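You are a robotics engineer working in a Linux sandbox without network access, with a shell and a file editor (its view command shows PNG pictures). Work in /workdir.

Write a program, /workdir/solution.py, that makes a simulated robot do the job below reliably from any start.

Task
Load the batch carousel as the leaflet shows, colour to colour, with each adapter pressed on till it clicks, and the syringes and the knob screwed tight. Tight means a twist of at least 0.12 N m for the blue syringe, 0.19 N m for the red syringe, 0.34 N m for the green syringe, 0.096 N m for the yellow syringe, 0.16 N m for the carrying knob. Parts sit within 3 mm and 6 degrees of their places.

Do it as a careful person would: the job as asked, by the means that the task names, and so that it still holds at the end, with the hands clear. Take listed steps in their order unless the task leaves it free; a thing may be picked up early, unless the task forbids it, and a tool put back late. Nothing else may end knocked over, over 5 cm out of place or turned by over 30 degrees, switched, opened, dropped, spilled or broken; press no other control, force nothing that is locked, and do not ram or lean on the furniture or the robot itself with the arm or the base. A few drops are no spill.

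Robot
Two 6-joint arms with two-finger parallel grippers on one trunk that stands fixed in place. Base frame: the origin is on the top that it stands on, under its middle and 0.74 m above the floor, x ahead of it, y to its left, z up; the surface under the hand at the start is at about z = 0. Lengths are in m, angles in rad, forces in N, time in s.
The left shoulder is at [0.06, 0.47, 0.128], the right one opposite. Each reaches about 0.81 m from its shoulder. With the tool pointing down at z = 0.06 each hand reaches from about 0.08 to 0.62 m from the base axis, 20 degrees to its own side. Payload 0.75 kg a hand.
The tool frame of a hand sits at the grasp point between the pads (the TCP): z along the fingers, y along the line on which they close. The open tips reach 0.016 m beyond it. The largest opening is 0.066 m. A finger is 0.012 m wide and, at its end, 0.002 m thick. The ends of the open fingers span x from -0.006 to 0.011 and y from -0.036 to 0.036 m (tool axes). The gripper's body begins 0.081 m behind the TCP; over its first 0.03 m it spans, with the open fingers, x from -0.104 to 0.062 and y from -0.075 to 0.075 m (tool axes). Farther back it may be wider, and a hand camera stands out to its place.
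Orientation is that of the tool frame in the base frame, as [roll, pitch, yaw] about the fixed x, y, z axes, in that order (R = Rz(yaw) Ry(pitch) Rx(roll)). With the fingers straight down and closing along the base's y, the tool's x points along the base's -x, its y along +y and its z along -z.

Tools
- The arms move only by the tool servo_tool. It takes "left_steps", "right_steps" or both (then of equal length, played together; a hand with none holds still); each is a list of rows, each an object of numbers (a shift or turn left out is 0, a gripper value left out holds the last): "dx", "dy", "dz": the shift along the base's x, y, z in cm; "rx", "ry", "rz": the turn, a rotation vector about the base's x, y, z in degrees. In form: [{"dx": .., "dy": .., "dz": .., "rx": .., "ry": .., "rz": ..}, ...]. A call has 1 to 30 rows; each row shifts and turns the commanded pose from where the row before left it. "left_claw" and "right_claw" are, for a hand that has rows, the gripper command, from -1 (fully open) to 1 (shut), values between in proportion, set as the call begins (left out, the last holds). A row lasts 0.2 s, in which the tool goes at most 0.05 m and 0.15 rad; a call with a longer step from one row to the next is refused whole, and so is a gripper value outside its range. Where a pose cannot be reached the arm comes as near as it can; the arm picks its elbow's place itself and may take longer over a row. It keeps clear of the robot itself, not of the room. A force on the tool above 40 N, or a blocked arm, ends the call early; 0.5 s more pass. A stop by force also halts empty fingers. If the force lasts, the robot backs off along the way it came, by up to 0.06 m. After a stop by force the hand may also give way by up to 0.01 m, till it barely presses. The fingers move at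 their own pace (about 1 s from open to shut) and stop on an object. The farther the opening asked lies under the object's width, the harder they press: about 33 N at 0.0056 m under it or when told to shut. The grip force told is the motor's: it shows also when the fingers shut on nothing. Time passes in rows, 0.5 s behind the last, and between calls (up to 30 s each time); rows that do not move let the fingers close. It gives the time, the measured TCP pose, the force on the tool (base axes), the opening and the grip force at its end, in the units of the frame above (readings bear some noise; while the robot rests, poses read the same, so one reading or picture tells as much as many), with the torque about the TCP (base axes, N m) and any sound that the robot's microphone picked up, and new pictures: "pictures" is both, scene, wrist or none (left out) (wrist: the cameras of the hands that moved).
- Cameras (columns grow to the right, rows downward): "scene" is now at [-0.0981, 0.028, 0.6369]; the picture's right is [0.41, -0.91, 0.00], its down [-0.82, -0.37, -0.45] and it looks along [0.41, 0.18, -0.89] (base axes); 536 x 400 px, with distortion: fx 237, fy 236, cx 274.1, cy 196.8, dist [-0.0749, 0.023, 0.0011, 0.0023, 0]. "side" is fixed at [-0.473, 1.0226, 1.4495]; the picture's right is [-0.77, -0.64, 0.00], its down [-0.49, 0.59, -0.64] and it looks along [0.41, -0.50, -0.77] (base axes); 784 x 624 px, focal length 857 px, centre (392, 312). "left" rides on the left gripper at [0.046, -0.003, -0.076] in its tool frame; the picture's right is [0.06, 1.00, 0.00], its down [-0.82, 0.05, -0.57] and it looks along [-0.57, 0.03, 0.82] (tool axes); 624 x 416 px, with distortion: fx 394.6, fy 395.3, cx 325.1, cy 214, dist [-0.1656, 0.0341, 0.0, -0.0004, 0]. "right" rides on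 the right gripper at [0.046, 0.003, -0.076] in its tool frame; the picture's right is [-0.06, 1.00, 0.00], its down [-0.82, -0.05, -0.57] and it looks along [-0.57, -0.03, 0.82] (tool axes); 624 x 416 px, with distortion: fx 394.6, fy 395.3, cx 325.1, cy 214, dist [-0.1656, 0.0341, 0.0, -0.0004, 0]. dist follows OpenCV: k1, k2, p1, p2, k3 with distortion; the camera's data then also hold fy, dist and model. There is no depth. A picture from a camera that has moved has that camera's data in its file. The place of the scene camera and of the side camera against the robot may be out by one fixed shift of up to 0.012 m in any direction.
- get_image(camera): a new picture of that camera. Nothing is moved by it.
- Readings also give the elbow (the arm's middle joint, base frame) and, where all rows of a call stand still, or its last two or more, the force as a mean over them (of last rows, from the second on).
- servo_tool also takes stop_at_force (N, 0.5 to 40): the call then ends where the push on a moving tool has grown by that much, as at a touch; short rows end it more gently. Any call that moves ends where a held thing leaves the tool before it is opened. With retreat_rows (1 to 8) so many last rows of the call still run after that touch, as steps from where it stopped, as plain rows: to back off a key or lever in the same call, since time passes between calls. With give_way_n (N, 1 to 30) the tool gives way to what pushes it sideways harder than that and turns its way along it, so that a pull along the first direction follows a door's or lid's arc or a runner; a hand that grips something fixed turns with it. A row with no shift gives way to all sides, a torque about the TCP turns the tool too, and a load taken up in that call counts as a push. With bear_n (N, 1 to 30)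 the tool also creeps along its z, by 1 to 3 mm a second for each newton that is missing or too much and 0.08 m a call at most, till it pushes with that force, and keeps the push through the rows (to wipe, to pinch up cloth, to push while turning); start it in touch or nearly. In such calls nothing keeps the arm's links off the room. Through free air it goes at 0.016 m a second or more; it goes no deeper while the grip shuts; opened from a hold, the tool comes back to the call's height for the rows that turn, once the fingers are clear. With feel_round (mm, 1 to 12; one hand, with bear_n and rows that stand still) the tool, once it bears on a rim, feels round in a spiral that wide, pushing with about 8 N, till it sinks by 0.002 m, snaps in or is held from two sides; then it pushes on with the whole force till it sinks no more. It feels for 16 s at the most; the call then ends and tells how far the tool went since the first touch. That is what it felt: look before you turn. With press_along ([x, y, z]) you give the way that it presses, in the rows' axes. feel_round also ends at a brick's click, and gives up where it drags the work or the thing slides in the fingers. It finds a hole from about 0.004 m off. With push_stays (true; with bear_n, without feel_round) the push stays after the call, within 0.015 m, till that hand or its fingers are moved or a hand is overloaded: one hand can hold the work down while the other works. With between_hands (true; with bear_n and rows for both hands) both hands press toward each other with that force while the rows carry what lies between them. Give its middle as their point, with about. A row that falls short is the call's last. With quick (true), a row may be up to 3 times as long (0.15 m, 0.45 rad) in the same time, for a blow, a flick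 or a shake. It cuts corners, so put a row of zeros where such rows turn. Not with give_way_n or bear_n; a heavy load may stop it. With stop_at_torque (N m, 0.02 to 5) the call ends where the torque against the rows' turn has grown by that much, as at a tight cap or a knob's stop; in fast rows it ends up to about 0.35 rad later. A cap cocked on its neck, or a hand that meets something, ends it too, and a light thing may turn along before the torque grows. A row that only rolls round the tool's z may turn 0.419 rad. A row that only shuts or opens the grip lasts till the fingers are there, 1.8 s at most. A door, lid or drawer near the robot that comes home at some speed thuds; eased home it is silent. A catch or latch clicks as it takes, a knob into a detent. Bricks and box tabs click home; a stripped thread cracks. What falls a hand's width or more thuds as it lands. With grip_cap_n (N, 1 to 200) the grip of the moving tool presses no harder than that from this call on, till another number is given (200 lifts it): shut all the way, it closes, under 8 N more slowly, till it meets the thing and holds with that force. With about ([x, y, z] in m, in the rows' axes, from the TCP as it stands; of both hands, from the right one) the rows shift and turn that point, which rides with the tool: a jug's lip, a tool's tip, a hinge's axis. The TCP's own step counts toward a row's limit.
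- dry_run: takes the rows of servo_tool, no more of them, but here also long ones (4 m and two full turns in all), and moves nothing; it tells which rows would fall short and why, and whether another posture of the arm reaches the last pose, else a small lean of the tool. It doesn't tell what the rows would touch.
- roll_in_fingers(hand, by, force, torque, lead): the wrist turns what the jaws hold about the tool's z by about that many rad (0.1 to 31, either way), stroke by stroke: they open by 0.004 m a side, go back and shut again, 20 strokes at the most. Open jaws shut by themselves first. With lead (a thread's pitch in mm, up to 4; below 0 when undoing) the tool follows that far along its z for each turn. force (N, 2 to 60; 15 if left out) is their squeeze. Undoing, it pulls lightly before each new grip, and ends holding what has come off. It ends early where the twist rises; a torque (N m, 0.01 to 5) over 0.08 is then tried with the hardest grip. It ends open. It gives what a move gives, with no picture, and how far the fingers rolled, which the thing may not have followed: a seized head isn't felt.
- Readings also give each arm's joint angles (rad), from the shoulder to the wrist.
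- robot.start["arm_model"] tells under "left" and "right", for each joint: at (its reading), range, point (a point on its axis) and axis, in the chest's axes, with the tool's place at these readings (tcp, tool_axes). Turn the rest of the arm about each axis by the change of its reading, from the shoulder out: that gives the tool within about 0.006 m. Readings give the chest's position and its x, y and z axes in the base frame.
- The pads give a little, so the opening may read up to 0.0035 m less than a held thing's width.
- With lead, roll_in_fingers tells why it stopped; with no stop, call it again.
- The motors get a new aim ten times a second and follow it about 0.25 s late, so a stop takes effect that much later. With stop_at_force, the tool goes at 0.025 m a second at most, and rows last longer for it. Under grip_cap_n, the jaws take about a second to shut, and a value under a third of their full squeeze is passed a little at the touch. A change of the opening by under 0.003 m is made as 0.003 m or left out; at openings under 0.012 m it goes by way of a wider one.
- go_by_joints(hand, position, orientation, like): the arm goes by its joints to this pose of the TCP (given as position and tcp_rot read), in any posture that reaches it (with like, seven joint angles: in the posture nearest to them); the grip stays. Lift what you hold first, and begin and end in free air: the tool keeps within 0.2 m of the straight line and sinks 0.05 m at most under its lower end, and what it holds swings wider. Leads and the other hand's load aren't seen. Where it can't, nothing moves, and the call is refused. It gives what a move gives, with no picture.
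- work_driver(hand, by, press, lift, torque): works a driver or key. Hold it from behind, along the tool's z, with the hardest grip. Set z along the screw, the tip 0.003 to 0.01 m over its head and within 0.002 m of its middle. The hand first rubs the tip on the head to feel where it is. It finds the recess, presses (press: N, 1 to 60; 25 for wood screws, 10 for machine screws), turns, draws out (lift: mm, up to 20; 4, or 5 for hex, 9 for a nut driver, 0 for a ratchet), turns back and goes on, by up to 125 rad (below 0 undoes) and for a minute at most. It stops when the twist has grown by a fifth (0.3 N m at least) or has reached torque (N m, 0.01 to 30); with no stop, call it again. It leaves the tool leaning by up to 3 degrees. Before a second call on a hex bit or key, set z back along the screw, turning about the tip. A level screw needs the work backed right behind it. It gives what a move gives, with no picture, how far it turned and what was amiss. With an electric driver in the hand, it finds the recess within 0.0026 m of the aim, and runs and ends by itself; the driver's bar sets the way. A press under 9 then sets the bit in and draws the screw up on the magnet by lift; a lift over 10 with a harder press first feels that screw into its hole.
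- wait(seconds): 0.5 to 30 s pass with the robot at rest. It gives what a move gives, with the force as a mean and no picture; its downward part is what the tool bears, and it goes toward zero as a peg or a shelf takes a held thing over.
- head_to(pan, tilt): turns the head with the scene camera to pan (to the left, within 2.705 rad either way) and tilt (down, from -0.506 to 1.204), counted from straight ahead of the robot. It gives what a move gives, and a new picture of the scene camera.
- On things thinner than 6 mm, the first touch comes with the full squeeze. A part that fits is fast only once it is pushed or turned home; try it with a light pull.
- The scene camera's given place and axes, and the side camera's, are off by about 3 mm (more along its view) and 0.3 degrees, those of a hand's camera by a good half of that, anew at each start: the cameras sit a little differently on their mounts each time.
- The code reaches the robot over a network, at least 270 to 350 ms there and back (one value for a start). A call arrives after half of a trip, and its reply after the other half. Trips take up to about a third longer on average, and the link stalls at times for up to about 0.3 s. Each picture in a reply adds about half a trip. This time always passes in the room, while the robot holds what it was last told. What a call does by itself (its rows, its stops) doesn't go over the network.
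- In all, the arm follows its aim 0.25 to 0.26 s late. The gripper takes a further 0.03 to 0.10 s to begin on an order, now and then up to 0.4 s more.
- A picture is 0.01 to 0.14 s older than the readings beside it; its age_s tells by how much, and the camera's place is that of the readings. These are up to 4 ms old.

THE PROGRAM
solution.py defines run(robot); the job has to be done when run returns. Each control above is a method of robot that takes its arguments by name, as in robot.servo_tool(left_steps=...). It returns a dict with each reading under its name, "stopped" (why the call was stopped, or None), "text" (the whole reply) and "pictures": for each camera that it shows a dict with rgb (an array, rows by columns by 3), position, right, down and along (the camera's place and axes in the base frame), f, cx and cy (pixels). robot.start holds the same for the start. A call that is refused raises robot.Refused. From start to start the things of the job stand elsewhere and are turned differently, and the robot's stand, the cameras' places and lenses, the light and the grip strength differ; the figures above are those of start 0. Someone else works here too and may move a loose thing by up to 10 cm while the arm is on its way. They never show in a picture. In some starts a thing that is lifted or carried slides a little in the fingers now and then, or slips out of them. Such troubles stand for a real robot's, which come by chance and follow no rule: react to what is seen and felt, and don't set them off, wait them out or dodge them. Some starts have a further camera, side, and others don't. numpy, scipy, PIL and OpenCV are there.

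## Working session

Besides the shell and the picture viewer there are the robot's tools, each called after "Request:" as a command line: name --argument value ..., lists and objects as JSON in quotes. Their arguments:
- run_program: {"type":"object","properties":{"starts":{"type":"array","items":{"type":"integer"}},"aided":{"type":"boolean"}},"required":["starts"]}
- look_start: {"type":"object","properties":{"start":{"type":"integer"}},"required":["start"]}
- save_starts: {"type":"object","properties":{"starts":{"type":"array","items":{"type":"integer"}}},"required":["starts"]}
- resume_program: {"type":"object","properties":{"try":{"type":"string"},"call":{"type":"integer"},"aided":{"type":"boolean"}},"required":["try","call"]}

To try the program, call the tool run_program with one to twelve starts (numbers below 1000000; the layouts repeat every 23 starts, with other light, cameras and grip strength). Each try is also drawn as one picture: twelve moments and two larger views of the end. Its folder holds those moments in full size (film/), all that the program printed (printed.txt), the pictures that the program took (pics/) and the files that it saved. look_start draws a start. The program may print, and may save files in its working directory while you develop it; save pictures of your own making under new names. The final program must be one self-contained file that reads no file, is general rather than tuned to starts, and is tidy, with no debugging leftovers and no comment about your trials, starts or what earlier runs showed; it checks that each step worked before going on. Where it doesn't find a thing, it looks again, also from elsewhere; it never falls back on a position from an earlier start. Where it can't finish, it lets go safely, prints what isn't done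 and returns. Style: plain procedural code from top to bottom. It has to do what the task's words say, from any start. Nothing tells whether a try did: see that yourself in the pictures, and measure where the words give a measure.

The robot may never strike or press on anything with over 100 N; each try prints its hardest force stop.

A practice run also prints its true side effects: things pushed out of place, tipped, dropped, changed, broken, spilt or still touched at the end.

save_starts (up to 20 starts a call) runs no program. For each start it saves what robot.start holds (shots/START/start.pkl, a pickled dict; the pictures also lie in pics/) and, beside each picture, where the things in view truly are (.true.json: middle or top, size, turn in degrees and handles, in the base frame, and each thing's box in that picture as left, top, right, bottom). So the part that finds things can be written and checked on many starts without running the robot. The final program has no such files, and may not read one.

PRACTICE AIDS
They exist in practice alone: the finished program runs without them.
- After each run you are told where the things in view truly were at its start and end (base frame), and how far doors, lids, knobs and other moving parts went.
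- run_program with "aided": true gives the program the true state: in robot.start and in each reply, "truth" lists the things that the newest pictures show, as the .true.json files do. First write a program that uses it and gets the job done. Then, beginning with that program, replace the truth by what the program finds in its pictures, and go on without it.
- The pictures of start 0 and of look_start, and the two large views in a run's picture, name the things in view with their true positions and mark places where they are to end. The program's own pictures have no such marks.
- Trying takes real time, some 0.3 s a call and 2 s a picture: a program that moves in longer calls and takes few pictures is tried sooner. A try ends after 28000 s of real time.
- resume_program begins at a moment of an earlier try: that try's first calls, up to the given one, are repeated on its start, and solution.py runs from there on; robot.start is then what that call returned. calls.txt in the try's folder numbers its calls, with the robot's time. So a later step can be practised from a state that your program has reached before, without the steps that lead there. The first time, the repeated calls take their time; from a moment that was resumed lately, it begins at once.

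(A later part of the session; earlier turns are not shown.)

```bash
cd /workdir; cat src/p5_find.py src/p6_plan.py
```

```text
# ---------------------------------------------------------------- finding things in pictures

def colour_mask(image, c):
    """Where a picture shows one of the four paints."""
    tint = image - image.mean(-1, keepdims=True)
    strength = length(tint)
    return (tint @ unit(TINT[c]) > 0.93 * strength) & (strength > 0.28 * image.mean(-1) + 6)


def on_level(view, pixels, height):
    """Where lines of sight meet a level."""
    sights, eye = rays(view, pixels) @ view["pose"][:3, :3].T, view["pose"][:3, 3]
    return eye + sights * (height - eye[2]) / np.minimum(sights[..., 2:], -1e-3)


def find_carousel(view, filled):
    """The carousel's pose from its four rings anywhere in a picture, or None; some rings may be filled."""
    cell, xs, ys = 0.003, np.arange(-0.1, 0.8, 0.003), np.arange(-0.6, 0.8, 0.003)
    places = np.stack(np.broadcast_arrays(xs[:, None], ys[None], PLATE_TOP + 0.005), -1)
    plan = sample(view["image"], project(view, apply(inv(view["pose"]), places)))
    radius = np.hypot(*np.mgrid[-12:13, -12:13]) * cell
    ring, hole = np.abs(radius - 0.025) < 0.003, radius < 0.016
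    rings = {colour: cv2.filter2D(colour_mask(plan, c).astype(np.float32), -1,
                                  ring / ring.sum() - hole / hole.sum() * (colour not in filled))
             for colour, c in COLOURS.items()}
    best, pose = 0.0, None
    for yaw in np.radians(np.arange(0, 360, 4)):
        score = sum(np.roll(np.maximum(rings[colour], 0), -np.rint(rot_z(yaw) @ ring_place(colour) / cell)[:2].astype(int),
                            (0, 1)) for colour in COLOURS)
        if score.max() > best:
            i, j = np.unravel_index(score.argmax(), score.shape)
            best, pose = score.max(), frame(rot_z(yaw), [xs[i], ys[j], 0])
    state["dbg"] = best  #DBG
    return pose if best > 1.1 else None


def resting_pose(kind, middle, yaw, lean):
    """The pose of a part that has its paint's middle at a point and leans toward a heading."""
    R = rot_z(yaw) @ rot_y(lean)
    return frame(R, middle - MIDDLE[kind] * R[:, 2])


def middle_of(kind, pose):
    return apply(pose, UP * MIDDLE[kind])


def share_in_sight(view, kind, pose):
    """How much of a part lies within the picture and not behind the fingers."""
    pixels = project(view, apply(inv(view["pose"]) @ pose, skin_of(kind)[::5]))
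    inside = (pixels > 3).all(1) & (pixels < np.array(view["free"].shape[::-1]) - 4).all(1)
    return (inside & (sample(view["free"], pixels) > 3)).mean()


def share_painted(view, kind, colour, pose, others):
    """Of the pixels that would show a part's paint only if it is there, the share that does."""
    points, c = apply(inv(view["pose"]) @ pose, skin_of(kind)), COLOURS.get(colour, BLACK)
    with_it, without = (cast_rays(points / points[:, 2:], placed(inv(view["pose"]), bodies))[1] == c
                        for bodies in (others + placed(pose, bodies_of(kind, colour)), others))
    pixels = project(view, points)
    telling = with_it & ~without & (sample(view["free"], pixels) > 3)
    return (colour_mask(sample(view["image"], pixels), c) & telling).sum() / max(telling.sum(), 20)


def shifted_onto(view, bodies, pose, middle, reach):
    """A pose shifted on its middle's level so that the outline lies best on the picture, and the contrast along it."""
    camera = inv(view["pose"])
    turn, contrast = best_turn(view, placed(camera @ pose, bodies), len(bodies), reach)
    return moved(pose, on_level(view, project(view, apply(turn @ camera, middle)), middle[2]) - middle), contrast


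def fit_resting(view, kind, colour, pose, others, give):
    """Fits a resting part to a picture; it may be higher or lower by about `give`, and slope if it is lying."""
    turns = [20 * give, 20 * give, 0.1] if 0.02 < lean_of(pose) < 3.12 else [0, 0, 0]
    return fit_pose(view, bodies_of(kind, colour), pose, frame(None, middle_of(kind, pose)),
                    [0.005, 0.005, give, *turns], others, NEAR)


def blobs(view, c):
    """Middles of the patches of a paint, or of black."""
    if c == BLACK:
        dark = view["image"].max(2) < 0.5 * np.median(view["image"][view["free"] > 0])
        mask = dark & (np.ptp(view["image"], axis=2) < 12) & (view["free"] > 3)
    else:
        mask = colour_mask(view["image"], c)
    mask = cv2.morphologyEx(mask.astype(np.uint8), cv2.MORPH_OPEN, np.ones((4, 4)))
    density = cv2.GaussianBlur(mask.astype(np.float32), (0, 0), 7)
    density += cv2.GaussianBlur(density, (0, 0), 10) / 10
    peaks = (density == cv2.dilate(density, np.ones((21, 21)))) & (density > 0.25)
    return np.argwhere(peaks)[:, ::-1].astype(float)


def explain(view, pixel, colour, rests, others):
    """The part, of (kind, lean, height) rests, that best explains a patch of paint: its quality, kind and pose."""
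    guesses = [(0.0, None, None)]
    for kind, lean, height in rests:
        middle = on_level(view, pixel, height)
        poses = [resting_pose(kind, middle, yaw, np.radians(lean)) for yaw in (angles(20) if lean % 180 else [0])]
        tries = [shifted_onto(view, bodies_of(kind, colour), pose, middle, 9 if lean % 180 else 15)
                 for pose in poses if share_in_sight(view, kind, pose) > 0.7]
        for pose, _ in sorted(tries, key=lambda t: -t[1])[:2]:
            pose, quality, count = fit_resting(view, kind, colour, pose, others, 0.001 if lean % 180 else 0.0002)
            guesses.append((quality * share_in_sight(view, kind, pose) * min(count / 25, 1), kind, pose))
    return max(guesses, key=lambda guess: guess[0])


def features(view):
    """Lines of sight of a picture's distinct spots, in the room's axes, with their descriptions."""
    grey = np.clip(view["image"].mean(2), 0, 255).astype(np.uint8)
    spots, looks = cv2.SIFT_create(contrastThreshold=0.02).detectAndCompute(grey, (view["free"] > 6).astype(np.uint8))
    sights = unit(rays(view, np.array([spot.pt for spot in spots]).reshape(-1, 2)) @ view["pose"][:3, :3].T)
    return view["pose"][:3, 3], sights, looks


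def triangulate(first, second):
    """Points that two pictures' features have in common."""
    (a, u, look_a), (b, v, look_b) = first, second
    if min(len(u), len(v)) < 2:
        return np.zeros((0, 3))
    pairs = np.array([(m.queryIdx, m.trainIdx) for m, n in cv2.BFMatcher().knnMatch(look_a, look_b, k=2)
                      if m.distance < 0.75 * n.distance], int).reshape(-1, 2)
    u, v = u[pairs[:, 0]], v[pairs[:, 1]]
    across = np.cross(u, v)
    square = np.maximum((across ** 2).sum(1), 1e-9)
    s, t = (np.cross(b - a, v) * across).sum(1) / square, (np.cross(b - a, u) * across).sum(1) / square
    good = (np.abs(unit(across) @ (b - a)) < 0.003) & (square > 0.01) & (np.minimum(s, t) > 0.15) & (s < 0.8)
    return (a + s[:, None] * u)[good]


def upright_things(points):
    """Points on the leaflets, filled in from the planes that many seen points lie in, and on other tall things."""
    points, filled, random = points[points[:, 2] > 0.03], [], np.random.default_rng(0)
    while len(points) > 60:
        triples = points[random.integers(len(points), size=(600, 3))]
        normals = unit(np.cross(triples[:, 1] - triples[:, 0], triples[:, 2] - triples[:, 0]))
        within = np.abs(points @ normals.T - (triples[:, 0] * normals).sum(1)) < 0.005
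        within &= (np.abs(normals[:, 2]) < 0.7) & (length(normals) > 0.5)
        chosen = within[:, within.sum(0).argmax()]
        board = densest_group(points[chosen])
        if len(board) < 60:
            break
        centre = board.mean(0)
        normal = np.linalg.svd(board - centre, full_matrices=False)[2][2]
        across = unit(np.cross(UP, normal))
        slope = np.cross(normal, across)
        u, v = (board - centre) @ across, (board - centre) @ slope
        filled += [centre + a * across + b * slope for a in np.arange(u.min() - 0.02, u.max() + 0.025, 0.008)
                   for b in np.arange(-centre[2] / slope[2], v.max() + 0.025, 0.008)]
        points = points[~chosen]
    points = points[points[:, 2] > 0.065]
    crowded = (cdist(points, points) < 0.02).sum(1) > 5
    return np.vstack([np.reshape(filled, (-1, 3)), points[crowded]])


def densest_group(points):
    """The points that hang together with the most crowded one."""
    near = cdist(points, points) < 0.045
    near &= near.sum(1) > 4
    group = near[near.sum(1).argmax()] if len(points) else np.zeros(0, bool)
    for _ in range(20):
        group = near[group].any(0)
    return points[group]


# ---------------------------------------------------------------- what is where

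def seat_of(part):
    """A part's pose when it is in place."""
    place = ring_place(part["colour"])[:2] if part["colour"] else (0, 0)
    return state["carousel"] @ frame(None, [*place, SEAT[part["kind"]]])


def pose_of(part):
    """Where a part is believed to be, or None."""
    if part["hand"]:
        return tool(part["hand"]) @ inv(part["grip"])
    return seat_of(part) if part["seated"] else part["pose"]


def load_of(hand):
    return next((part for part in state["parts"] if part["hand"] == hand), None)


def other(hand):
    return "right" if hand == "left" else "left"


def known_parts(without):
    return [part for part in state["parts"] + state["sockets"]
            if pose_of(part) is not None and not any(part is skipped for skipped in without)]


def known_bodies(*without):
    """The carousel and the parts, as they may hide each other in a picture."""
    return placed(state["carousel"], CAROUSEL) + [
        body for part in known_parts(without) for body in placed(pose_of(part), bodies_of(part["kind"], part["colour"]))]


# ---------------------------------------------------------------- keeping clear

ROBOT_POINTS = points_on(
    [(solid((48, 0, BLACK), (48, 70, BLACK), (30, 80, BLACK), (30, 500, BLACK)), frame(rot_y(-0.15)))]
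    + [(solid((118, 0, BLACK), (107, 45, BLACK), (77, 85, BLACK), (50, 105, BLACK), (50, 160, BLACK)),
        frame(None, point * [1, 1, 0])) for point in SHOULDER.values()])
FARTHEST = np.array([0.7, 0.65])
NOWHERE = np.array([[0, 0, 9.0, 0]])


@cache
def hand_spheres(millimetres):
    """Spheres (x, y, z, radius) that fill a gripper opened so far, in its tool frame."""
    spheres = [(x, y, -0.1, 0.023) for x in (-0.015, 0.015) for y in np.linspace(-0.056, 0.056, 5)]
    spheres += [(-0.078, 0, -0.107, 0.034), (-0.045, 0, -0.12, 0.03), (0.047, 0, -0.09, 0.021),
                (0, 0, -0.135, 0.042), (0, 0, -0.17, 0.042)]
    back = 0.001
    while back < 0.08:
        radius = 0.001 + 0.25 * back
        breadth = min(0.006 + 0.36 * back, 0.026) - radius
        spheres += [(x * breadth, side * (millimetres / 2000 + 0.04 * back + radius), 0.016 - back, radius)
                    for x in (-1, 0, 1) for side in (-1, 1)]
        back += 0.002 + radius
    return np.array(spheres)


def hand_shape(opening, part=None):
    """The spheres of a gripper and of the part that it holds."""
    spheres = hand_spheres(round(opening * 1000))
    if part is None:
        return spheres
    points = apply(inv(part["grip"]), skin_of(part["kind"])[::9])
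    return np.vstack([spheres, np.column_stack([points, np.full(len(points), 0.002)])])


def all_round(shape):
    """The spheres of a hand, with those that its body sweeps through as the wrist rolls."""
    body = shape[shape[:, 3] > 0.02]
    body = body[length(body[:, :2]) + body[:, 3] > 0.07]
    return np.vstack([shape] + [np.column_stack([body[:, :3] @ rot_z(a), body[:, 3]]) for a in angles(45)])


def arm_spheres(hand, q, shape):
    """The spheres of a hand and its forearm in the room."""
    errors = state["errors"][hand]
    T, points, _ = chain(hand, q + errors[:6])
    centres = np.vstack([apply(T, shape[:, :3]), np.linspace(points[2], points[3], 6)]) + errors[6:9]
    return np.column_stack([centres, np.r_[shape[:, 3], [0.04] * 6]])


def surroundings(*without):
    """A search tree of points on all that stands about."""
    points = [ROBOT_POINTS, state["upright"], points_on(placed(state["carousel"], CAROUSEL))]
    points += [apply(pose_of(part), skin_of(part["kind"])) for part in known_parts(without) if not part["hand"]]
    return cKDTree(np.vstack(points), balanced_tree=False)


def clearance(hand, way, shape, room, floor, other_arm=None):
    """For each set of joint angles, the least gap to the room, the other arm and the floor, which counts threefold."""
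    if other_arm is None:
        other_arm = arm_spheres(other(hand), joints(other(hand)), hand_shape(width(other(hand)), load_of(other(hand))))
    spheres = np.vstack([arm_spheres(hand, q, shape) for q in way])
    centres = spheres[:, :3]
    gaps = np.min([room.query(centres, distance_upper_bound=0.07)[0], (FARTHEST - centres[:, :2]).min(1),
                   (cdist(centres, other_arm[:, :3]) - other_arm[:, 3]).min(1)], axis=0) - spheres[:, 3]
    return np.minimum(gaps, 3 * (centres[:, 2] - spheres[:, 3] - floor)).reshape(len(way), -1).min(1)


def by_cost(options, surcharge, limit):
    """Gives (cost, ...) options in the order of their cost with its surcharge, which takes longer to work out."""
    heap = sorted((option[0], True, i) for i, option in enumerate(options))
    while heap and heap[0][0] < limit:
        cost, bare, i = heappop(heap)
        if bare:
            heappush(heap, (cost + surcharge(*options[i][1:]), False, i))
        else:
            state["dbg"] = cost  #DBG
            yield options[i][1:]


def cheapest(options, surcharge, limit):
    return next(by_cost(options, surcharge, limit), None)


def reaches(hand, poses):
    """Whether an arm takes some poses with a little to spare. Close to the robot's own body, only the arm can tell."""
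    place = poses[0][:3, 3]
    inward = min(([SHOULDER[hand], np.zeros(3)] - place) * [1, 1, 0], key=length)
    if length(inward) > 0.23:
        return True
    goals = [joints_for(hand, moved(T, 0.008 * unit(inward))) for T in poses]
    aims = [forward(hand, q) for q in [*np.linspace(aimed(hand), goals[0], 6), *goals[1:]]]
    text = ask("dry_run", **{hand + "_steps": [as_row(row_between(a, b)) for a, b in zip(aims, aims[1:])]})["text"]
    return not any(f" {row} (row" in text for row in range(5, len(aims)))


def strain(way):
    """A cost for joint angles near their limits; endless beyond them."""
    margin = np.minimum(np.array(way) - JOINT_LOW, JOINT_HIGH - np.array(way)).min(0)
    if margin.min() < 0 or np.ptp(way, axis=0).max() > 1.5:
        return np.inf
    return np.exp(-margin / 0.2) @ [0.5, 0.5, 0.8, 0.5, 0.3, 0.2] + 0.02 * abs(way[0][5])


def hardship(hand, poses, shape, room, floor, wanted, other_arm=None):
    """A cost for taking tool poses: for strained joints, and for gaps narrower than wanted."""
    way = [joints_for(hand, T) for T in poses]
    cost = strain(way)
    if cost == np.inf:
        return cost
    return cost + 1.5 * max(1 - clearance(hand, way, shape, room, floor, other_arm).min() / wanted, 0) ** 2


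def detours(hand, start, goal):
    """Lists of stops from start to goal: the direct one, and many by way of random higher places."""
    random = np.random.default_rng(1)
    yield [start, goal]
    for _, shares in product(range(60), ((0.5,), (0,), (1,), (0, 1), (0, 0.5, 1))):
        size, stops = random.uniform(0.02, 0.16), [start]
        for share in shares:
            q = start + share * (goal - start)
            shift = size * random.normal([0, 0, 0.7], 0.4)
            stop = np.r_[backward(hand, moved(forward(hand, q), shift))[:5], q[5]]
            stops.append(np.clip(stop, JOINT_LOW, JOINT_HIGH))
        yield stops + [goal]


def travel(hand, goal):
    """Moves an arm and its load to joint angles by a way that keeps clear of everything."""
    ends, room, shape = np.array([joints(hand), goal]), surroundings(), hand_shape(width(hand), load_of(hand))
    end_gaps = clearance(hand, ends, shape, room, 0.012)
    weights = np.array([1, 1, 1, 0.5, 0.5, 0.1])

    def risk(stops):
        way = np.vstack([joint_line(a, b) for a, b in zip(stops, stops[1:])])
        needed = np.minimum((end_gaps - 0.004 + 0.05 * cdist(way * weights, ends * weights)).min(1), 0.025)
        return 200 * max((needed - clearance(hand, way, shape, room, 0.012)).max(), 0)

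    direct = length((ends[1] - ends[0]) * weights)
    routes = [(length(np.diff(stops, axis=0) * weights).sum() - direct + 0.1 * (len(stops) - 2), stops)
              for stops in detours(hand, *ends)]
    route = cheapest(routes, risk, 4)
    if route is None:
        raise Trouble(f"no clear way for the {hand} arm")
    if len(route[0]) > 2: print("   detour", hand, len(route[0]), round(state["dbg"], 2), (end_gaps * 1000).round())  #DBG
    for stop in route[0][1:]:
        follow(hand, joint_line(joints(hand), stop))


def travel_to(hand, T):
    travel(hand, joints_for(hand, T))
```

```bash
cd /workdir; cat src/p7_survey.py src/p8_moves.py
```

```text
# ---------------------------------------------------------------- calibration

def over_table(hand, turn, reach, pitch=0, look=0):
    """Joint angles that hold a hand high over the table: its arm is turned, and it looks aside, by so many degrees."""
    R = pointing(np.radians(turn + look), np.radians(pitch))
    return joints_for(hand, frame(R, SHOULDER[hand] + reach * level(np.radians(turn)) + UP * 0.125))


def aside(hand):
    return over_table(hand, 0 if hand == "left" else 35, 0.24)


def step_aside(hand):
    if np.abs(joints(hand) - aside(hand)).max() > 0.1:
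        travel(hand, aside(hand))


def carousel_poses(hand, centre):
    """Tool poses that show the carousel from many sides; the right hand has to look from afar."""
    yaw = heading(centre - SHOULDER[hand])
    if hand == "left":
        return [looking_at(centre, pointing(yaw + np.radians(turn), np.radians(pitch)), distance)
                for turn, pitch, distance in ((0, 0, 0.28), (0, -22, 0.24), (90, -25, 0.25), (90, 20, 0.25),
                                              (0, 20, 0.25), (-90, 20, 0.25), (-90, -25, 0.25))]
    poses = []
    for turn, pitch, spin in ((0, 23, 0), (-15, 26, 60), (0, 36, 0), (12, 26, -60)):
        R = pointing(yaw + np.radians(turn), np.radians(pitch)) @ rot(SIGHT * np.radians(spin))
        choices = [looking_at(centre, R, distance) for distance in np.arange(0.3, 0.6, 0.02)]
        poses += [T for T in choices if in_range(joints_for(hand, T))][:1]
    return poses


def fit_errors(hand, sightings):
    """Fits an arm's errors to sightings of the carousel and gives the scatter that is left.

    The left arm defines the room, so it also places the carousel."""
    if hand == "left":
        spread = np.r_[0, 0.008, 0.008, [0.05] * 3, 0, 0, 0.003, [0.002] * 3, [0.003] * 3, 0.02, 0.02, 0, 0, 0, 0.05]
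    else:
        spread = np.r_[0.02, 0.006, 0.006, [0.05] * 3, 0.008, 0.008, 0.003, [0.002] * 3, [0.003] * 3, [0] * 6]
    noise = np.array([0.0004] * 3 + [0.002] * 3) * (1 if hand == "left" else 2)

    def misses(x):
        carousel = inv(state["carousel"] @ small((x * spread)[15:]))
        return np.array([six(carousel @ camera_pose(hand, view, (x * spread)[:15]) @ T) / noise for view, T in sightings])

    x = least_squares(lambda x: np.r_[misses(x).ravel(), x], np.zeros(21), loss="soft_l1", f_scale=2).x
    scatter = np.sqrt((misses(x) ** 2).mean())
    print("calibrated", hand, len(sightings), scatter.round(2), np.abs(x).max().round(1))  #DBG
    state["errors"][hand] = (x * spread)[:15]
    state["carousel"] = state["carousel"] @ small((x * spread)[15:])
    return scatter


def calibrate(hand):
    """Finds where a hand and its camera really are against their readings; tells whether that worked."""
    state["errors"][hand], sightings = np.zeros(15), []
    for T in carousel_poses(hand, state["carousel"][:3, 3] + UP * 0.024):
        follow(hand, joint_line(joints(hand), joints_for(hand, T)))
        tag("cal")  #DBG
        view = snap(hand)
        seen, quality = carousel_in_view(view, inv(view["pose"]) @ state["carousel"])
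        if quality > 0.65:
            sightings.append(({"joints": view["joints"], "mount": view["mount"]}, seen))
    follow(hand, joint_line(joints(hand), aside(hand)))
    return len(sightings) >= (5 if hand == "left" else 3) and fit_errors(hand, sightings) < 2.5


def carousel_from_head():
    """Rough poses of the carousel, as the head's camera shows it when it is turned several ways."""
    filled = [part["colour"] for part in state["parts"] if part["seated"]]
    for pan, tilt in ((0.4, 1.1), (0.1, 1.0), (0.8, 1.0), (0.4, 0.8)):
        tag("scene")  #DBG
        pose = find_carousel(make_view(ask("head_to", pan=pan, tilt=tilt)["pictures"]["scene"]), filled)
        if pose is not None:
            yield pose


# ---------------------------------------------------------------- looking for parts

SURVEY = {"left": [(0, 0.2, 20, -90), (-40, 0.2, 20, -90), (-70, 0.32, 20, -90), (-50, 0.38, 0, -90), (-40, 0.38, 10, 0),
                   (-25, 0.28, 15, 0), (-10, 0.36, 20, 0), (-10, 0.32, 0, 45), (-60, 0.26, 0, 45), (-120, 0.2, 20, 90),
                   (-50, 0.2, 20, 90), (-40, 0.32, 0, 90), (-20, 0.2, 10, 90)],
          "right": [(24, 0.28, 20, 0), (36, 0.42, 0, 0), (44, 0.44, 10, 0), (44, 0.44, 0, 45), (44, 0.32, 10, 45),
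                    (60, 0.26, 0, 45)]}


def new_part(kind, colour=None):
    return {"name": f"{colour} {kind}" if colour else kind, "kind": kind, "colour": colour, "pose": None, "merit": 0,
            "last seen": None, "hand": None, "foot": np.zeros(3), "seated": False, "fast": False, "done": False,
            "failures": 0}


def scan(view, wanted, fallen):
    """Looks for loose parts in a picture and keeps the best sighting of each; `fallen` allows any rest."""
    wanted = [part for part in wanted if part["merit"] < 0.7]
    for colour in dict.fromkeys(part["colour"] for part in wanted):
        parts = {part["kind"]: part for part in wanted if part["colour"] == colour}
        c, others = COLOURS.get(colour, BLACK), known_bodies(*wanted)
        rests = [(kind, *rest) for kind in parts for rest in RESTS[kind][:None if fallen or kind == "syringe" else 1]]
        pixels = blobs(view, c)
        for pixel in pixels[cast_rays(rays(view, pixels), placed(inv(view["pose"]), others))[1] != c]:
            spot = on_level(view, pixel, 0.015)
            distance = length(spot - view["pose"][:3, 3])
            if distance > 0.56 or spot[1] < -0.33:
                continue
            on_plate = length(spot - state["carousel"][:3, 3]) < PLATE_RADIUS
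            quality, kind, pose = explain(view, pixel, colour, [
                (kind, lean, height + PLATE_TOP * on_plate) for kind, lean, height in rests], others)
            if "log" in state: state["log"].append((quality, kind, colour, spot, distance))  #DBG
            if quality > 0.62 and quality - 0.5 * distance > parts[kind]["merit"]:
                parts[kind].update(pose=pose, merit=quality - 0.5 * distance)


def scan_sockets(view):
    """Adds the rack's sockets that a picture shows."""
    for pixel in blobs(view, BLACK):
        spot = on_level(view, pixel, MIDDLE["socket"])
        if length(spot - view["pose"][:3, 3]) < 0.5 and all(length(spot - s["pose"][:3, 3]) > 0.038 for s in state["sockets"]):
            quality, _, pose = explain(view, pixel, None, [("socket", *RESTS["socket"][0])], [])
            if quality > 0.68:
                state["sockets"].append(dict(new_part("socket"), pose=pose))


def survey():
    """Looks the table over with both hands: for the parts, and for what stands in the way."""
    points = []
    for hand, stops in SURVEY.items():
        earlier = []
        for stop in stops:
            follow(hand, joint_line(joints(hand), over_table(hand, *stop)))
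            tag("survey")  #DBG
            view = snap(hand)
            scan_sockets(view)
            scan(view, state["parts"], False)
            earlier.append(features(view))
            points += [triangulate(before, earlier[-1]) for before in earlier[:-1]]
        follow(hand, joint_line(joints(hand), aside(hand)))
    state["upright"] = upright_things(np.vstack(points))


def look_at(point, count, hands):
    """Pictures of a place from up to so many sides, one after the other, each by the hand that suits."""
    room, shape, used = surroundings(), hand_shape(OPENING), []
    for _ in range(count):
        options = []
        for hand, turn, pitch, distance in product(hands, angles(45), np.radians([-20, 0, 20, 35]), (0.24, 0.3, 0.38)):
            T = looking_at(point, pointing(heading(point - SHOULDER[hand]) + turn, pitch), distance)
            sight = T[:3, :3] @ SIGHT
            if not load_of(hand) and all(length(sight - before) > 0.3 for before in used):
                options.append((3 * (distance - 0.24) + 1 + sight[2], hand, T))
        choice = cheapest(options, lambda hand, T: hardship(hand, [T], shape, room, 0.02, 0.03, NOWHERE), 1.6)
        if choice is None:
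            return
        hand, T = choice
        used.append(T[:3, :3] @ SIGHT)
        step_aside(other(hand))
        travel_to(hand, T)
        set_fingers(hand, OPENING)
        tag("look")  #DBG
        yield snap(hand)


def look_everywhere():
    for hand, stops in SURVEY.items():
        step_aside(other(hand))
        for stop in stops:
            travel(hand, over_table(hand, *stop))
            tag("everywhere")  #DBG
            yield snap(hand)


def lose(part):
    """Forgets where a part is, but for the place where it was last seen."""
    part.update({"last seen": middle_of(part["kind"], pose_of(part)) * [1, 1, 0], "pose": None, "merit": 0,
                 "hand": None, "seated": False})


def search(part):
    """Looks for a part around where it was last seen, then all over the table."""
    near = look_at(part["last seen"], 4, SHOULDER) if part["last seen"] is not None else []
    for views in (near, look_everywhere()):
        for view in views:
            scan(view, [part], True)
            if part["merit"] > 0.6:
                break
        if part["pose"] is not None:
            print("   found", part["name"], (middle_of(part["kind"], part["pose"]) * 1000).round(), np.degrees(lean_of(part["pose"])).round(), round(part["merit"], 2))  #DBG
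            return
    raise Trouble(f"the {part['name']} is nowhere to be seen")


def still_there(view, part, reach=18):
    """Fits a loose part anew to a near picture; tells whether it was found about where it was believed to be."""
    kind, colour, others = part["kind"], part["colour"], known_bodies(part)
    pose = shifted_onto(view, bodies_of(kind, colour), part["pose"], middle_of(kind, part["pose"]), reach)[0]
    for give in (0.003, 0.001):
        pose, quality, count = fit_resting(view, kind, colour, pose, others, give)
    print("   see", part["name"], ((middle_of(kind, pose) - middle_of(kind, part["pose"])) * 1000).round(1), round(middle_of(kind, pose)[2] * 1000, 1), np.degrees(lean_of(pose)).round(), round(quality, 2), count)  #DBG
    found = quality > 0.5 and count > 30
    if found:
        part["pose"] = pose
    return found


# ---------------------------------------------------------------- picking up and setting down

# Where parts are gripped: the place along the axis and the thickness there. The best side grip comes first.
FLANGE = 0.019
TOP_GRIP = {"knob": (0.056, 0.03), "cup": (0.016, 0.042), "vial": (0.03, 0.03), "adapter": (0.008, 0.0285),
            "syringe": (0.076, FLANGE), "stack": (0.076, FLANGE)}
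BARREL_GRIPS = [(along, 0.017) for along in (0.028, 0.04, 0.02, 0.058)]
SIDE_GRIPS = {"knob": [(0.009, 0.0206), (0.033, 0.018), (0.057, 0.03)], "syringe": BARREL_GRIPS, "stack": BARREL_GRIPS}
STAND_OFF, WIDE = 0.065, 0.042
STEEPEST = np.radians(52)


def grip_at(along, tilt, spin, depth=0.01):
    """A tool pose in a part's frame that closes across the axis, `depth` beyond the TCP; tilt 0 is from the top."""
    R = pointing(spin, tilt)
    return frame(R, UP * along - depth * R[:, 2])


def slant(T):
    """The angle between a tool's fingers and the way down."""
    return np.pi - lean_of(T)


def closes_on(hand, thickness):
    """Shuts the fingers; tells whether they hold something of that thickness."""
    set_fingers(hand, 0)
    return -0.005 < width(hand) - thickness < 0.002


def turn_wrist(angle, pace=0.14, **options):
    """Rolls the left hand to an angle of its last joint, so many rad a row; tells whether a stop on torque ended it."""
    start = aimed("left")
    path = np.linspace(start, np.r_[start[:5], angle], int(abs(angle - start[5]) / pace) + 2)
    return play("left", path[1:], **options)


def flange_width(turn):
    """The opening that is read on a syringe's flange, turned so far from its flats."""
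    across, along = np.abs(np.cos(turn)), np.abs(np.sin(turn))
    return np.maximum(0.019 * across + 0.012 * along, 0.008 * across + 0.03 * along) - 0.003


def closes_on_flats():
    """Shuts the left fingers on a syringe's flange, turning by feel till they lie on its flats."""
    start, felt, turn = joints("left")[5], [], 0.0
    for _ in range(5):
        if closes_on("left", FLANGE - 0.002) or width("left") < 0.01:
            break
        print("   flange", np.degrees(turn).round(), width("left"))  #DBG
        felt.append((turn, width("left")))
        turn = min((a for a in angles(4) / 2 if abs(start + a) < JOINT_HIGH[5]),
                   key=lambda a: sum((flange_width(tried - a) - read) ** 2 for tried, read in felt))
        set_fingers("left", WIDE)
        turn_wrist(start + turn)
    return 0.012 < width("left") < FLANGE


def take(hand, part, pose):
    part.update(hand=hand, grip=inv(pose) @ tool(hand), width=width(hand), seated=False)


def grasp(hand, part, pose, thickness):
    """Shuts the fingers on a part that is at a pose, and notes how they hold it."""
    if not (closes_on_flats() if thickness == FLANGE else closes_on(hand, thickness)):
        print("   width", width(hand))  #DBG
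        raise Trouble(f"the {hand} hand did not get hold of the {part['name']}")
    if thickness == FLANGE:
        pose = spun(pose, heading(pose[:3, :3].T @ tool(hand)[:3, 1]))
    take(hand, part, pose)


def let_go(hand, back=STAND_OFF):
    """Opens the fingers a little and draws them back."""
    set_fingers(hand, min(width(hand) + 0.014, OPENING))
    go_straight(hand, backed(tool(hand), back))


def grip_options(kind, pose):
    """The ways to take a loose part, as (cost, hand, grip, thickness, opening).

    Slender parts are best taken from the side by the right hand, to be passed on; all else from the top by the left."""
    slender, options = kind in SIDE_GRIPS, []
    for tilt, spin in product(angles(15), angles(15)):
        lean = slant(pose @ frame(pointing(spin, tilt)))
        if slender and tilt == 0 and lean < 0.3:
            options.append((0, "left", grip_at(TOP_GRIP[kind][0], 0, spin), TOP_GRIP[kind][1], WIDE))
        if lean > STEEPEST or (slender and abs(np.sin(tilt)) < 0.7):
            continue
        cost = 0.6 * lean + (abs(abs(tilt) - np.pi / 2) if slender else abs(tilt))
        for (rank, (along, thickness)), depth, spare, hand in product(
                enumerate(SIDE_GRIPS.get(kind, [TOP_GRIP[kind]])), (0.01, 0.013), (0.014, 0.007), SHOULDER):
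            extra = 0.15 * rank + 80 * (depth - 0.01) + 30 * (0.014 - spare) + 1.0 * ((hand == "left") == slender)
            extra += 1.0 * (slender and along > 0.05)
            options.append((cost + extra, hand, grip_at(along, tilt, spin, depth), thickness, thickness + spare))
    return options


def pick_poses(T):
    """The tool poses on the way to a grip and up from it."""
    return [backed(T, STAND_OFF), backed(T, 0.03), backed(T, 0.012), T, raised(T, 0.03), raised(T, STAND_OFF)]


def plan_pick(part):
    """The hand, the grip, the part's thickness there and the opening with which a loose part is best taken."""
    pose, room = part["pose"], surroundings(part)
    floor = max(apply(pose, skin_of(part["kind"]))[:, 2].min(), 0)

    def surcharge(hand, grip, thickness, opening):
        shape = all_round(hand_shape(opening)) if thickness == FLANGE else hand_shape(opening)
        return hardship(hand, pick_poses(pose @ grip), shape, room, floor, 0.008, NOWHERE)

    for plan in islice(by_cost(grip_options(part["kind"], pose), surcharge, 6), 120):
        if reaches(plan[0], pick_poses(pose @ plan[1])):
            return plan
    raise Trouble(f"no way to grip the {part['name']}")


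def pick_up(part):
    """Finds a loose part, looks at it from near, takes it and lifts it."""
    for _ in range(5):
        if part["pose"] is None:
            search(part)
        hand, grip, thickness, opening = plan_pick(part)
        step_aside(other(hand))
        travel_to(hand, backed(part["pose"] @ grip, STAND_OFF))
        set_fingers(hand, OPENING)
        tag("over " + part["name"])  #DBG
        view = snap(hand)
        if not still_there(view, part):
            lose(part)
            scan(view, [part], True)
            continue
        chosen, grip, thickness, opening = plan_pick(part)
        T = part["pose"] @ grip
        if chosen == hand and off_by(hand, backed(T, STAND_OFF)) < 0.035:
            break
    else:
        raise Trouble(f"the {part['name']} could not be approached")
    print("   pick", hand, "cost", round(state["dbg"], 2), "slant", np.degrees(slant(T)).round(), "open", round(opening * 1000), state["robot"].n)  #DBG
    set_fingers(hand, opening)
    go_straight(hand, backed(T, 0.05))
    go_straight(hand, backed(T, 0.022), within=0.0015)
    tag("near " + part["name"])  #DBG
    if not still_there(snap(hand), part, 9):
        lose(part)
        raise Trouble(f"the {part['name']} has moved")
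    go_straight(hand, part["pose"] @ grip, speed=0.05, within=0.0015)
    grasp(hand, part, part["pose"], thickness)
    go_straight(hand, raised(tool(hand), STAND_OFF))


def look_at_load(part):
    """Measures how a part really sits in the fingers; gives the picture."""
    hand, bodies = part["hand"], bodies_of(part["kind"], part["colour"])
    tag("held " + part["name"])  #DBG
    view = snap(hand)
    pivot, others = tool(hand) @ frame(None, UP * 0.008), known_bodies(part)
    kept = fit_pose(view, bodies, pose_of(part), pivot, [0.002] * 3 + [0.008, 0.008, 0.004], others, NEAR)
    slid = fit_pose(view, bodies, pose_of(part), pivot, [0.004, 0.002, 0.004, 0.01, 0.08, 0.01], others, FAR)
    pose, quality, count = slid if slid[1] > kept[1] + 0.08 else kept
    print("   held", show(six(inv(pivot) @ pose @ inv(pose_of(part)) @ pivot)).round(1), round(kept[1], 2), round(slid[1], 2), count, "width", width(hand), state["reading"][hand + "_grasp_force"])  #DBG
    if quality > 0.45 and count > 30:
        take(hand, part, pose)
    return view


def plan_set_down(part):
    """The pose in which a held part is best put on the table, where the hand that takes it next reaches it well."""
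    hand, kind, room = part["hand"], part["kind"], surroundings()
    for lean, height in RESTS[kind]:
        rest = resting_pose(kind, UP * height, 0, np.radians(lean))
        rest = min((spun(rest, spin) for spin in angles(5)), key=lambda pose: slant(pose @ part["grip"]))
        if slant(rest @ part["grip"]) < STEEPEST + 0.1:
            break
    taker = "right" if kind in SIDE_GRIPS else "left"
    rest = moved(rest, -(rest @ part["grip"])[:3, 3] * [1, 1, 0])
    options = []
    for spot in np.mgrid[0.1:0.37:0.03, -0.1:0.4:0.03, 0:1].reshape(3, -1).T:
        cost = 12 * max(length((spot - SHOULDER[taker])[:2]) - 0.48, 0) + length(spot - tool(hand)[:3, 3])
        if room.query(spot + UP * 0.015)[0] > 0.035:
            options += [(cost, frame(rot_z(yaw), spot) @ rest) for yaw in angles(30)]
    shape = hand_shape(width(hand) + 0.014, part)

    def surcharge(pose):
        T = pose @ part["grip"]
        return hardship(hand, [T, raised(T, 0.04), backed(T, STAND_OFF)], shape, room, -0.02, 0.03, NOWHERE)

    plan = cheapest(options, surcharge, 5)
    if plan is None:
        raise Trouble(f"no room to put the {part['name']} down")
    return plan[0]


def set_down(part):
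    hand, pose = part["hand"], plan_set_down(part)
    print("   set down", (pose[:3, 3] * 1000).round(), np.degrees(lean_of(pose)).round(), round(state["dbg"], 2))  #DBG
    step_aside(other(hand))
    travel_to(hand, raised(pose @ part["grip"], 0.04))
    go_straight(hand, raised(pose @ part["grip"], 0.008), within=0.0015)
    go_straight(hand, raised(pose @ part["grip"], -0.001), speed=0.03)
    part.update(hand=None, pose=pose)
    let_go(hand)


# ---------------------------------------------------------------- both hands on one part

def plan_meeting(part, grips, opening):
    """A pose in the air for a held part, and one of the grips, with which the other hand reaches it well; or None."""
    holder, taker, room = part["hand"], other(part["hand"]), surroundings()
    random, options = np.random.default_rng(part["failures"]), []
    for _ in range(4000):
        yaw, lean, spin = random.uniform([0.6, 0.2, -np.pi], [2.6, 1.2, np.pi])
        pose = frame(rot_z(yaw) @ rot_y(lean) @ rot_z(spin), random.uniform([0.2, -0.12, 0.13], [0.36, 0.08, 0.24]))
        grip = grips[random.integers(len(grips))]
        q = {holder: joints_for(holder, pose @ part["grip"]), taker: joints_for(taker, pose @ grip)}
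        if in_range(q["left"]) and in_range(q["right"]):
            options.append((strain([q["left"]]) + strain([q["right"]]) + 0.08 * (q["left"][5] + np.pi), pose, grip))
    shapes = {holder: hand_shape(width(holder), part), taker: hand_shape(opening)}
    shapes["left"] = all_round(shapes["left"])

    def surcharge(pose, grip):
        held, T = pose @ part["grip"], pose @ grip
        holding = arm_spheres(holder, joints_for(holder, held), hand_shape(width(holder) + 0.014))
        gap = clearance(taker, [joints_for(taker, T)], hand_shape(opening), room, 0, holding)[0]
        return (hardship(holder, [held, backed(held, STAND_OFF)], shapes[holder], room, 0.03, 0.035, NOWHERE)
                + hardship(taker, [T, backed(T, 0.03), backed(T, STAND_OFF)], shapes[taker], room, 0.03, 0.035, NOWHERE)
                + 3 * max(1 - gap / 0.006, 0))

    return cheapest(options, surcharge, 3.5)


def hold_out(part, grips, opening):
    """Holds a part out in the air, with the other hand standing off one of the grips; gives that grip, or None."""
    holder, taker, plan = part["hand"], other(part["hand"]), plan_meeting(part, grips, opening)
    if plan is None:
        return None
    pose, grip = plan
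    print("   meet", (pose[:3, 3] * 1000).round(), np.degrees([heading(pose[:3, 2]), lean_of(pose)]).round(), round(state["dbg"], 2), state["robot"].n)  #DBG
    step_aside(taker)
    set_fingers(taker, OPENING)
    travel_to(holder, pose @ part["grip"])
    go_straight(holder, pose @ part["grip"])
    look_at_load(part)
    travel_to(taker, backed(pose_of(part) @ grip, STAND_OFF))
    return grip


def meet(part, grips, opening):
    """Brings the other hand's open fingers around a held part; gives the part's pose as that hand sees it, or None."""
    holder, taker, grip = part["hand"], other(part["hand"]), hold_out(part, grips, opening)
    if grip is None:
        return None
    pose = pose_of(part)
    for back in (0.03, 0):
        tag("meet " + part["name"])  #DBG
        before = pose  #DBG
        pose, quality, count = fit_pose(snap(taker), bodies_of(part["kind"], part["colour"]), pose, pose @ grip,
                                        [0.005] * 3 + [0.02] * 3, [], FAR)
        print("   air", show(six(inv(before @ grip) @ pose @ grip)).round(1), round(quality, 2), count)  #DBG
        if quality < 0.35 or count < 30:
            raise Trouble(f"the {taker} hand does not see the {part['name']} in the {holder} hand")
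        if not back:
            set_fingers(taker, opening)
        go_straight(taker, backed(pose @ grip, back), speed=0.06, within=0.001 if not back else 0.002)
    return pose


def hand_over(part):
    """Passes a slender part to the other hand: the left takes it from the top, the right from the side."""
    giver, taker, kind = part["hand"], other(part["hand"]), part["kind"]
    along, thickness = TOP_GRIP[kind] if taker == "left" else SIDE_GRIPS[kind][0]
    tilts = [0] if taker == "left" else [-np.pi / 2, np.pi / 2]
    spins = [-np.pi / 2, np.pi / 2] if thickness == FLANGE else angles(15)
    pose = meet(part, [grip_at(along, tilt, spin) for tilt in tilts for spin in spins], WIDE)
    if pose is None:
        return False
    grasp(taker, part, pose, thickness)
    let_go(giver)
    step_aside(giver)
    return True


def measure_foot(stack):
    """A vial may hang askew in its adapter: the right camera tells where its foot is while the left wrist rolls."""
    foot, bodies = UP * (SEAT["vial"] - SEAT["stack"]), bodies_of("stack", stack["colour"])
    lookouts = [backed(looking_at(foot + UP * 0.015, pointing(spin, 1.25), 0.2), -STAND_OFF) for spin in angles(15)]
    if hold_out(stack, lookouts, OPENING) is None:
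        raise Trouble(f"no room to look at the {stack['colour']} vial")
    start, equations = aimed("left")[5], list(np.eye(3, 4) / 30)
    for turn in np.linspace(0, -np.sign(start) * np.pi, 4):
        turn_wrist(start + turn)
        tag("foot " + stack["name"])  #DBG
        view, pose = snap("right"), pose_of(stack)
        seen, quality, count = fit_pose(view, bodies[2:], pose, pose, [0.003] * 3 + [0.08, 0.08, 0],
                                        placed(pose, bodies[:2]), FAR)
        across = unit(np.cross(pose[:3, 2], pose[:3, 3] - view["pose"][:3, 3]))
        print("   foot", show(six(inv(pose) @ seen)).round(1), round(across @ (apply(seen, foot) - apply(pose, foot)) * 1000, 1), round(quality, 2), count)  #DBG
        if quality > 0.55 and count > 30:
            equations.append([*(across @ pose[:3, :2]), 1, across @ (apply(seen, foot) - apply(pose, foot))])
    equations = np.array(equations)
    stack["foot"] = foot + np.linalg.lstsq(equations[:, :3], equations[:, 3], rcond=None)[0] * [1, 1, 0]
    print("   foot at", (stack["foot"] * 1000).round(1))  #DBG
```

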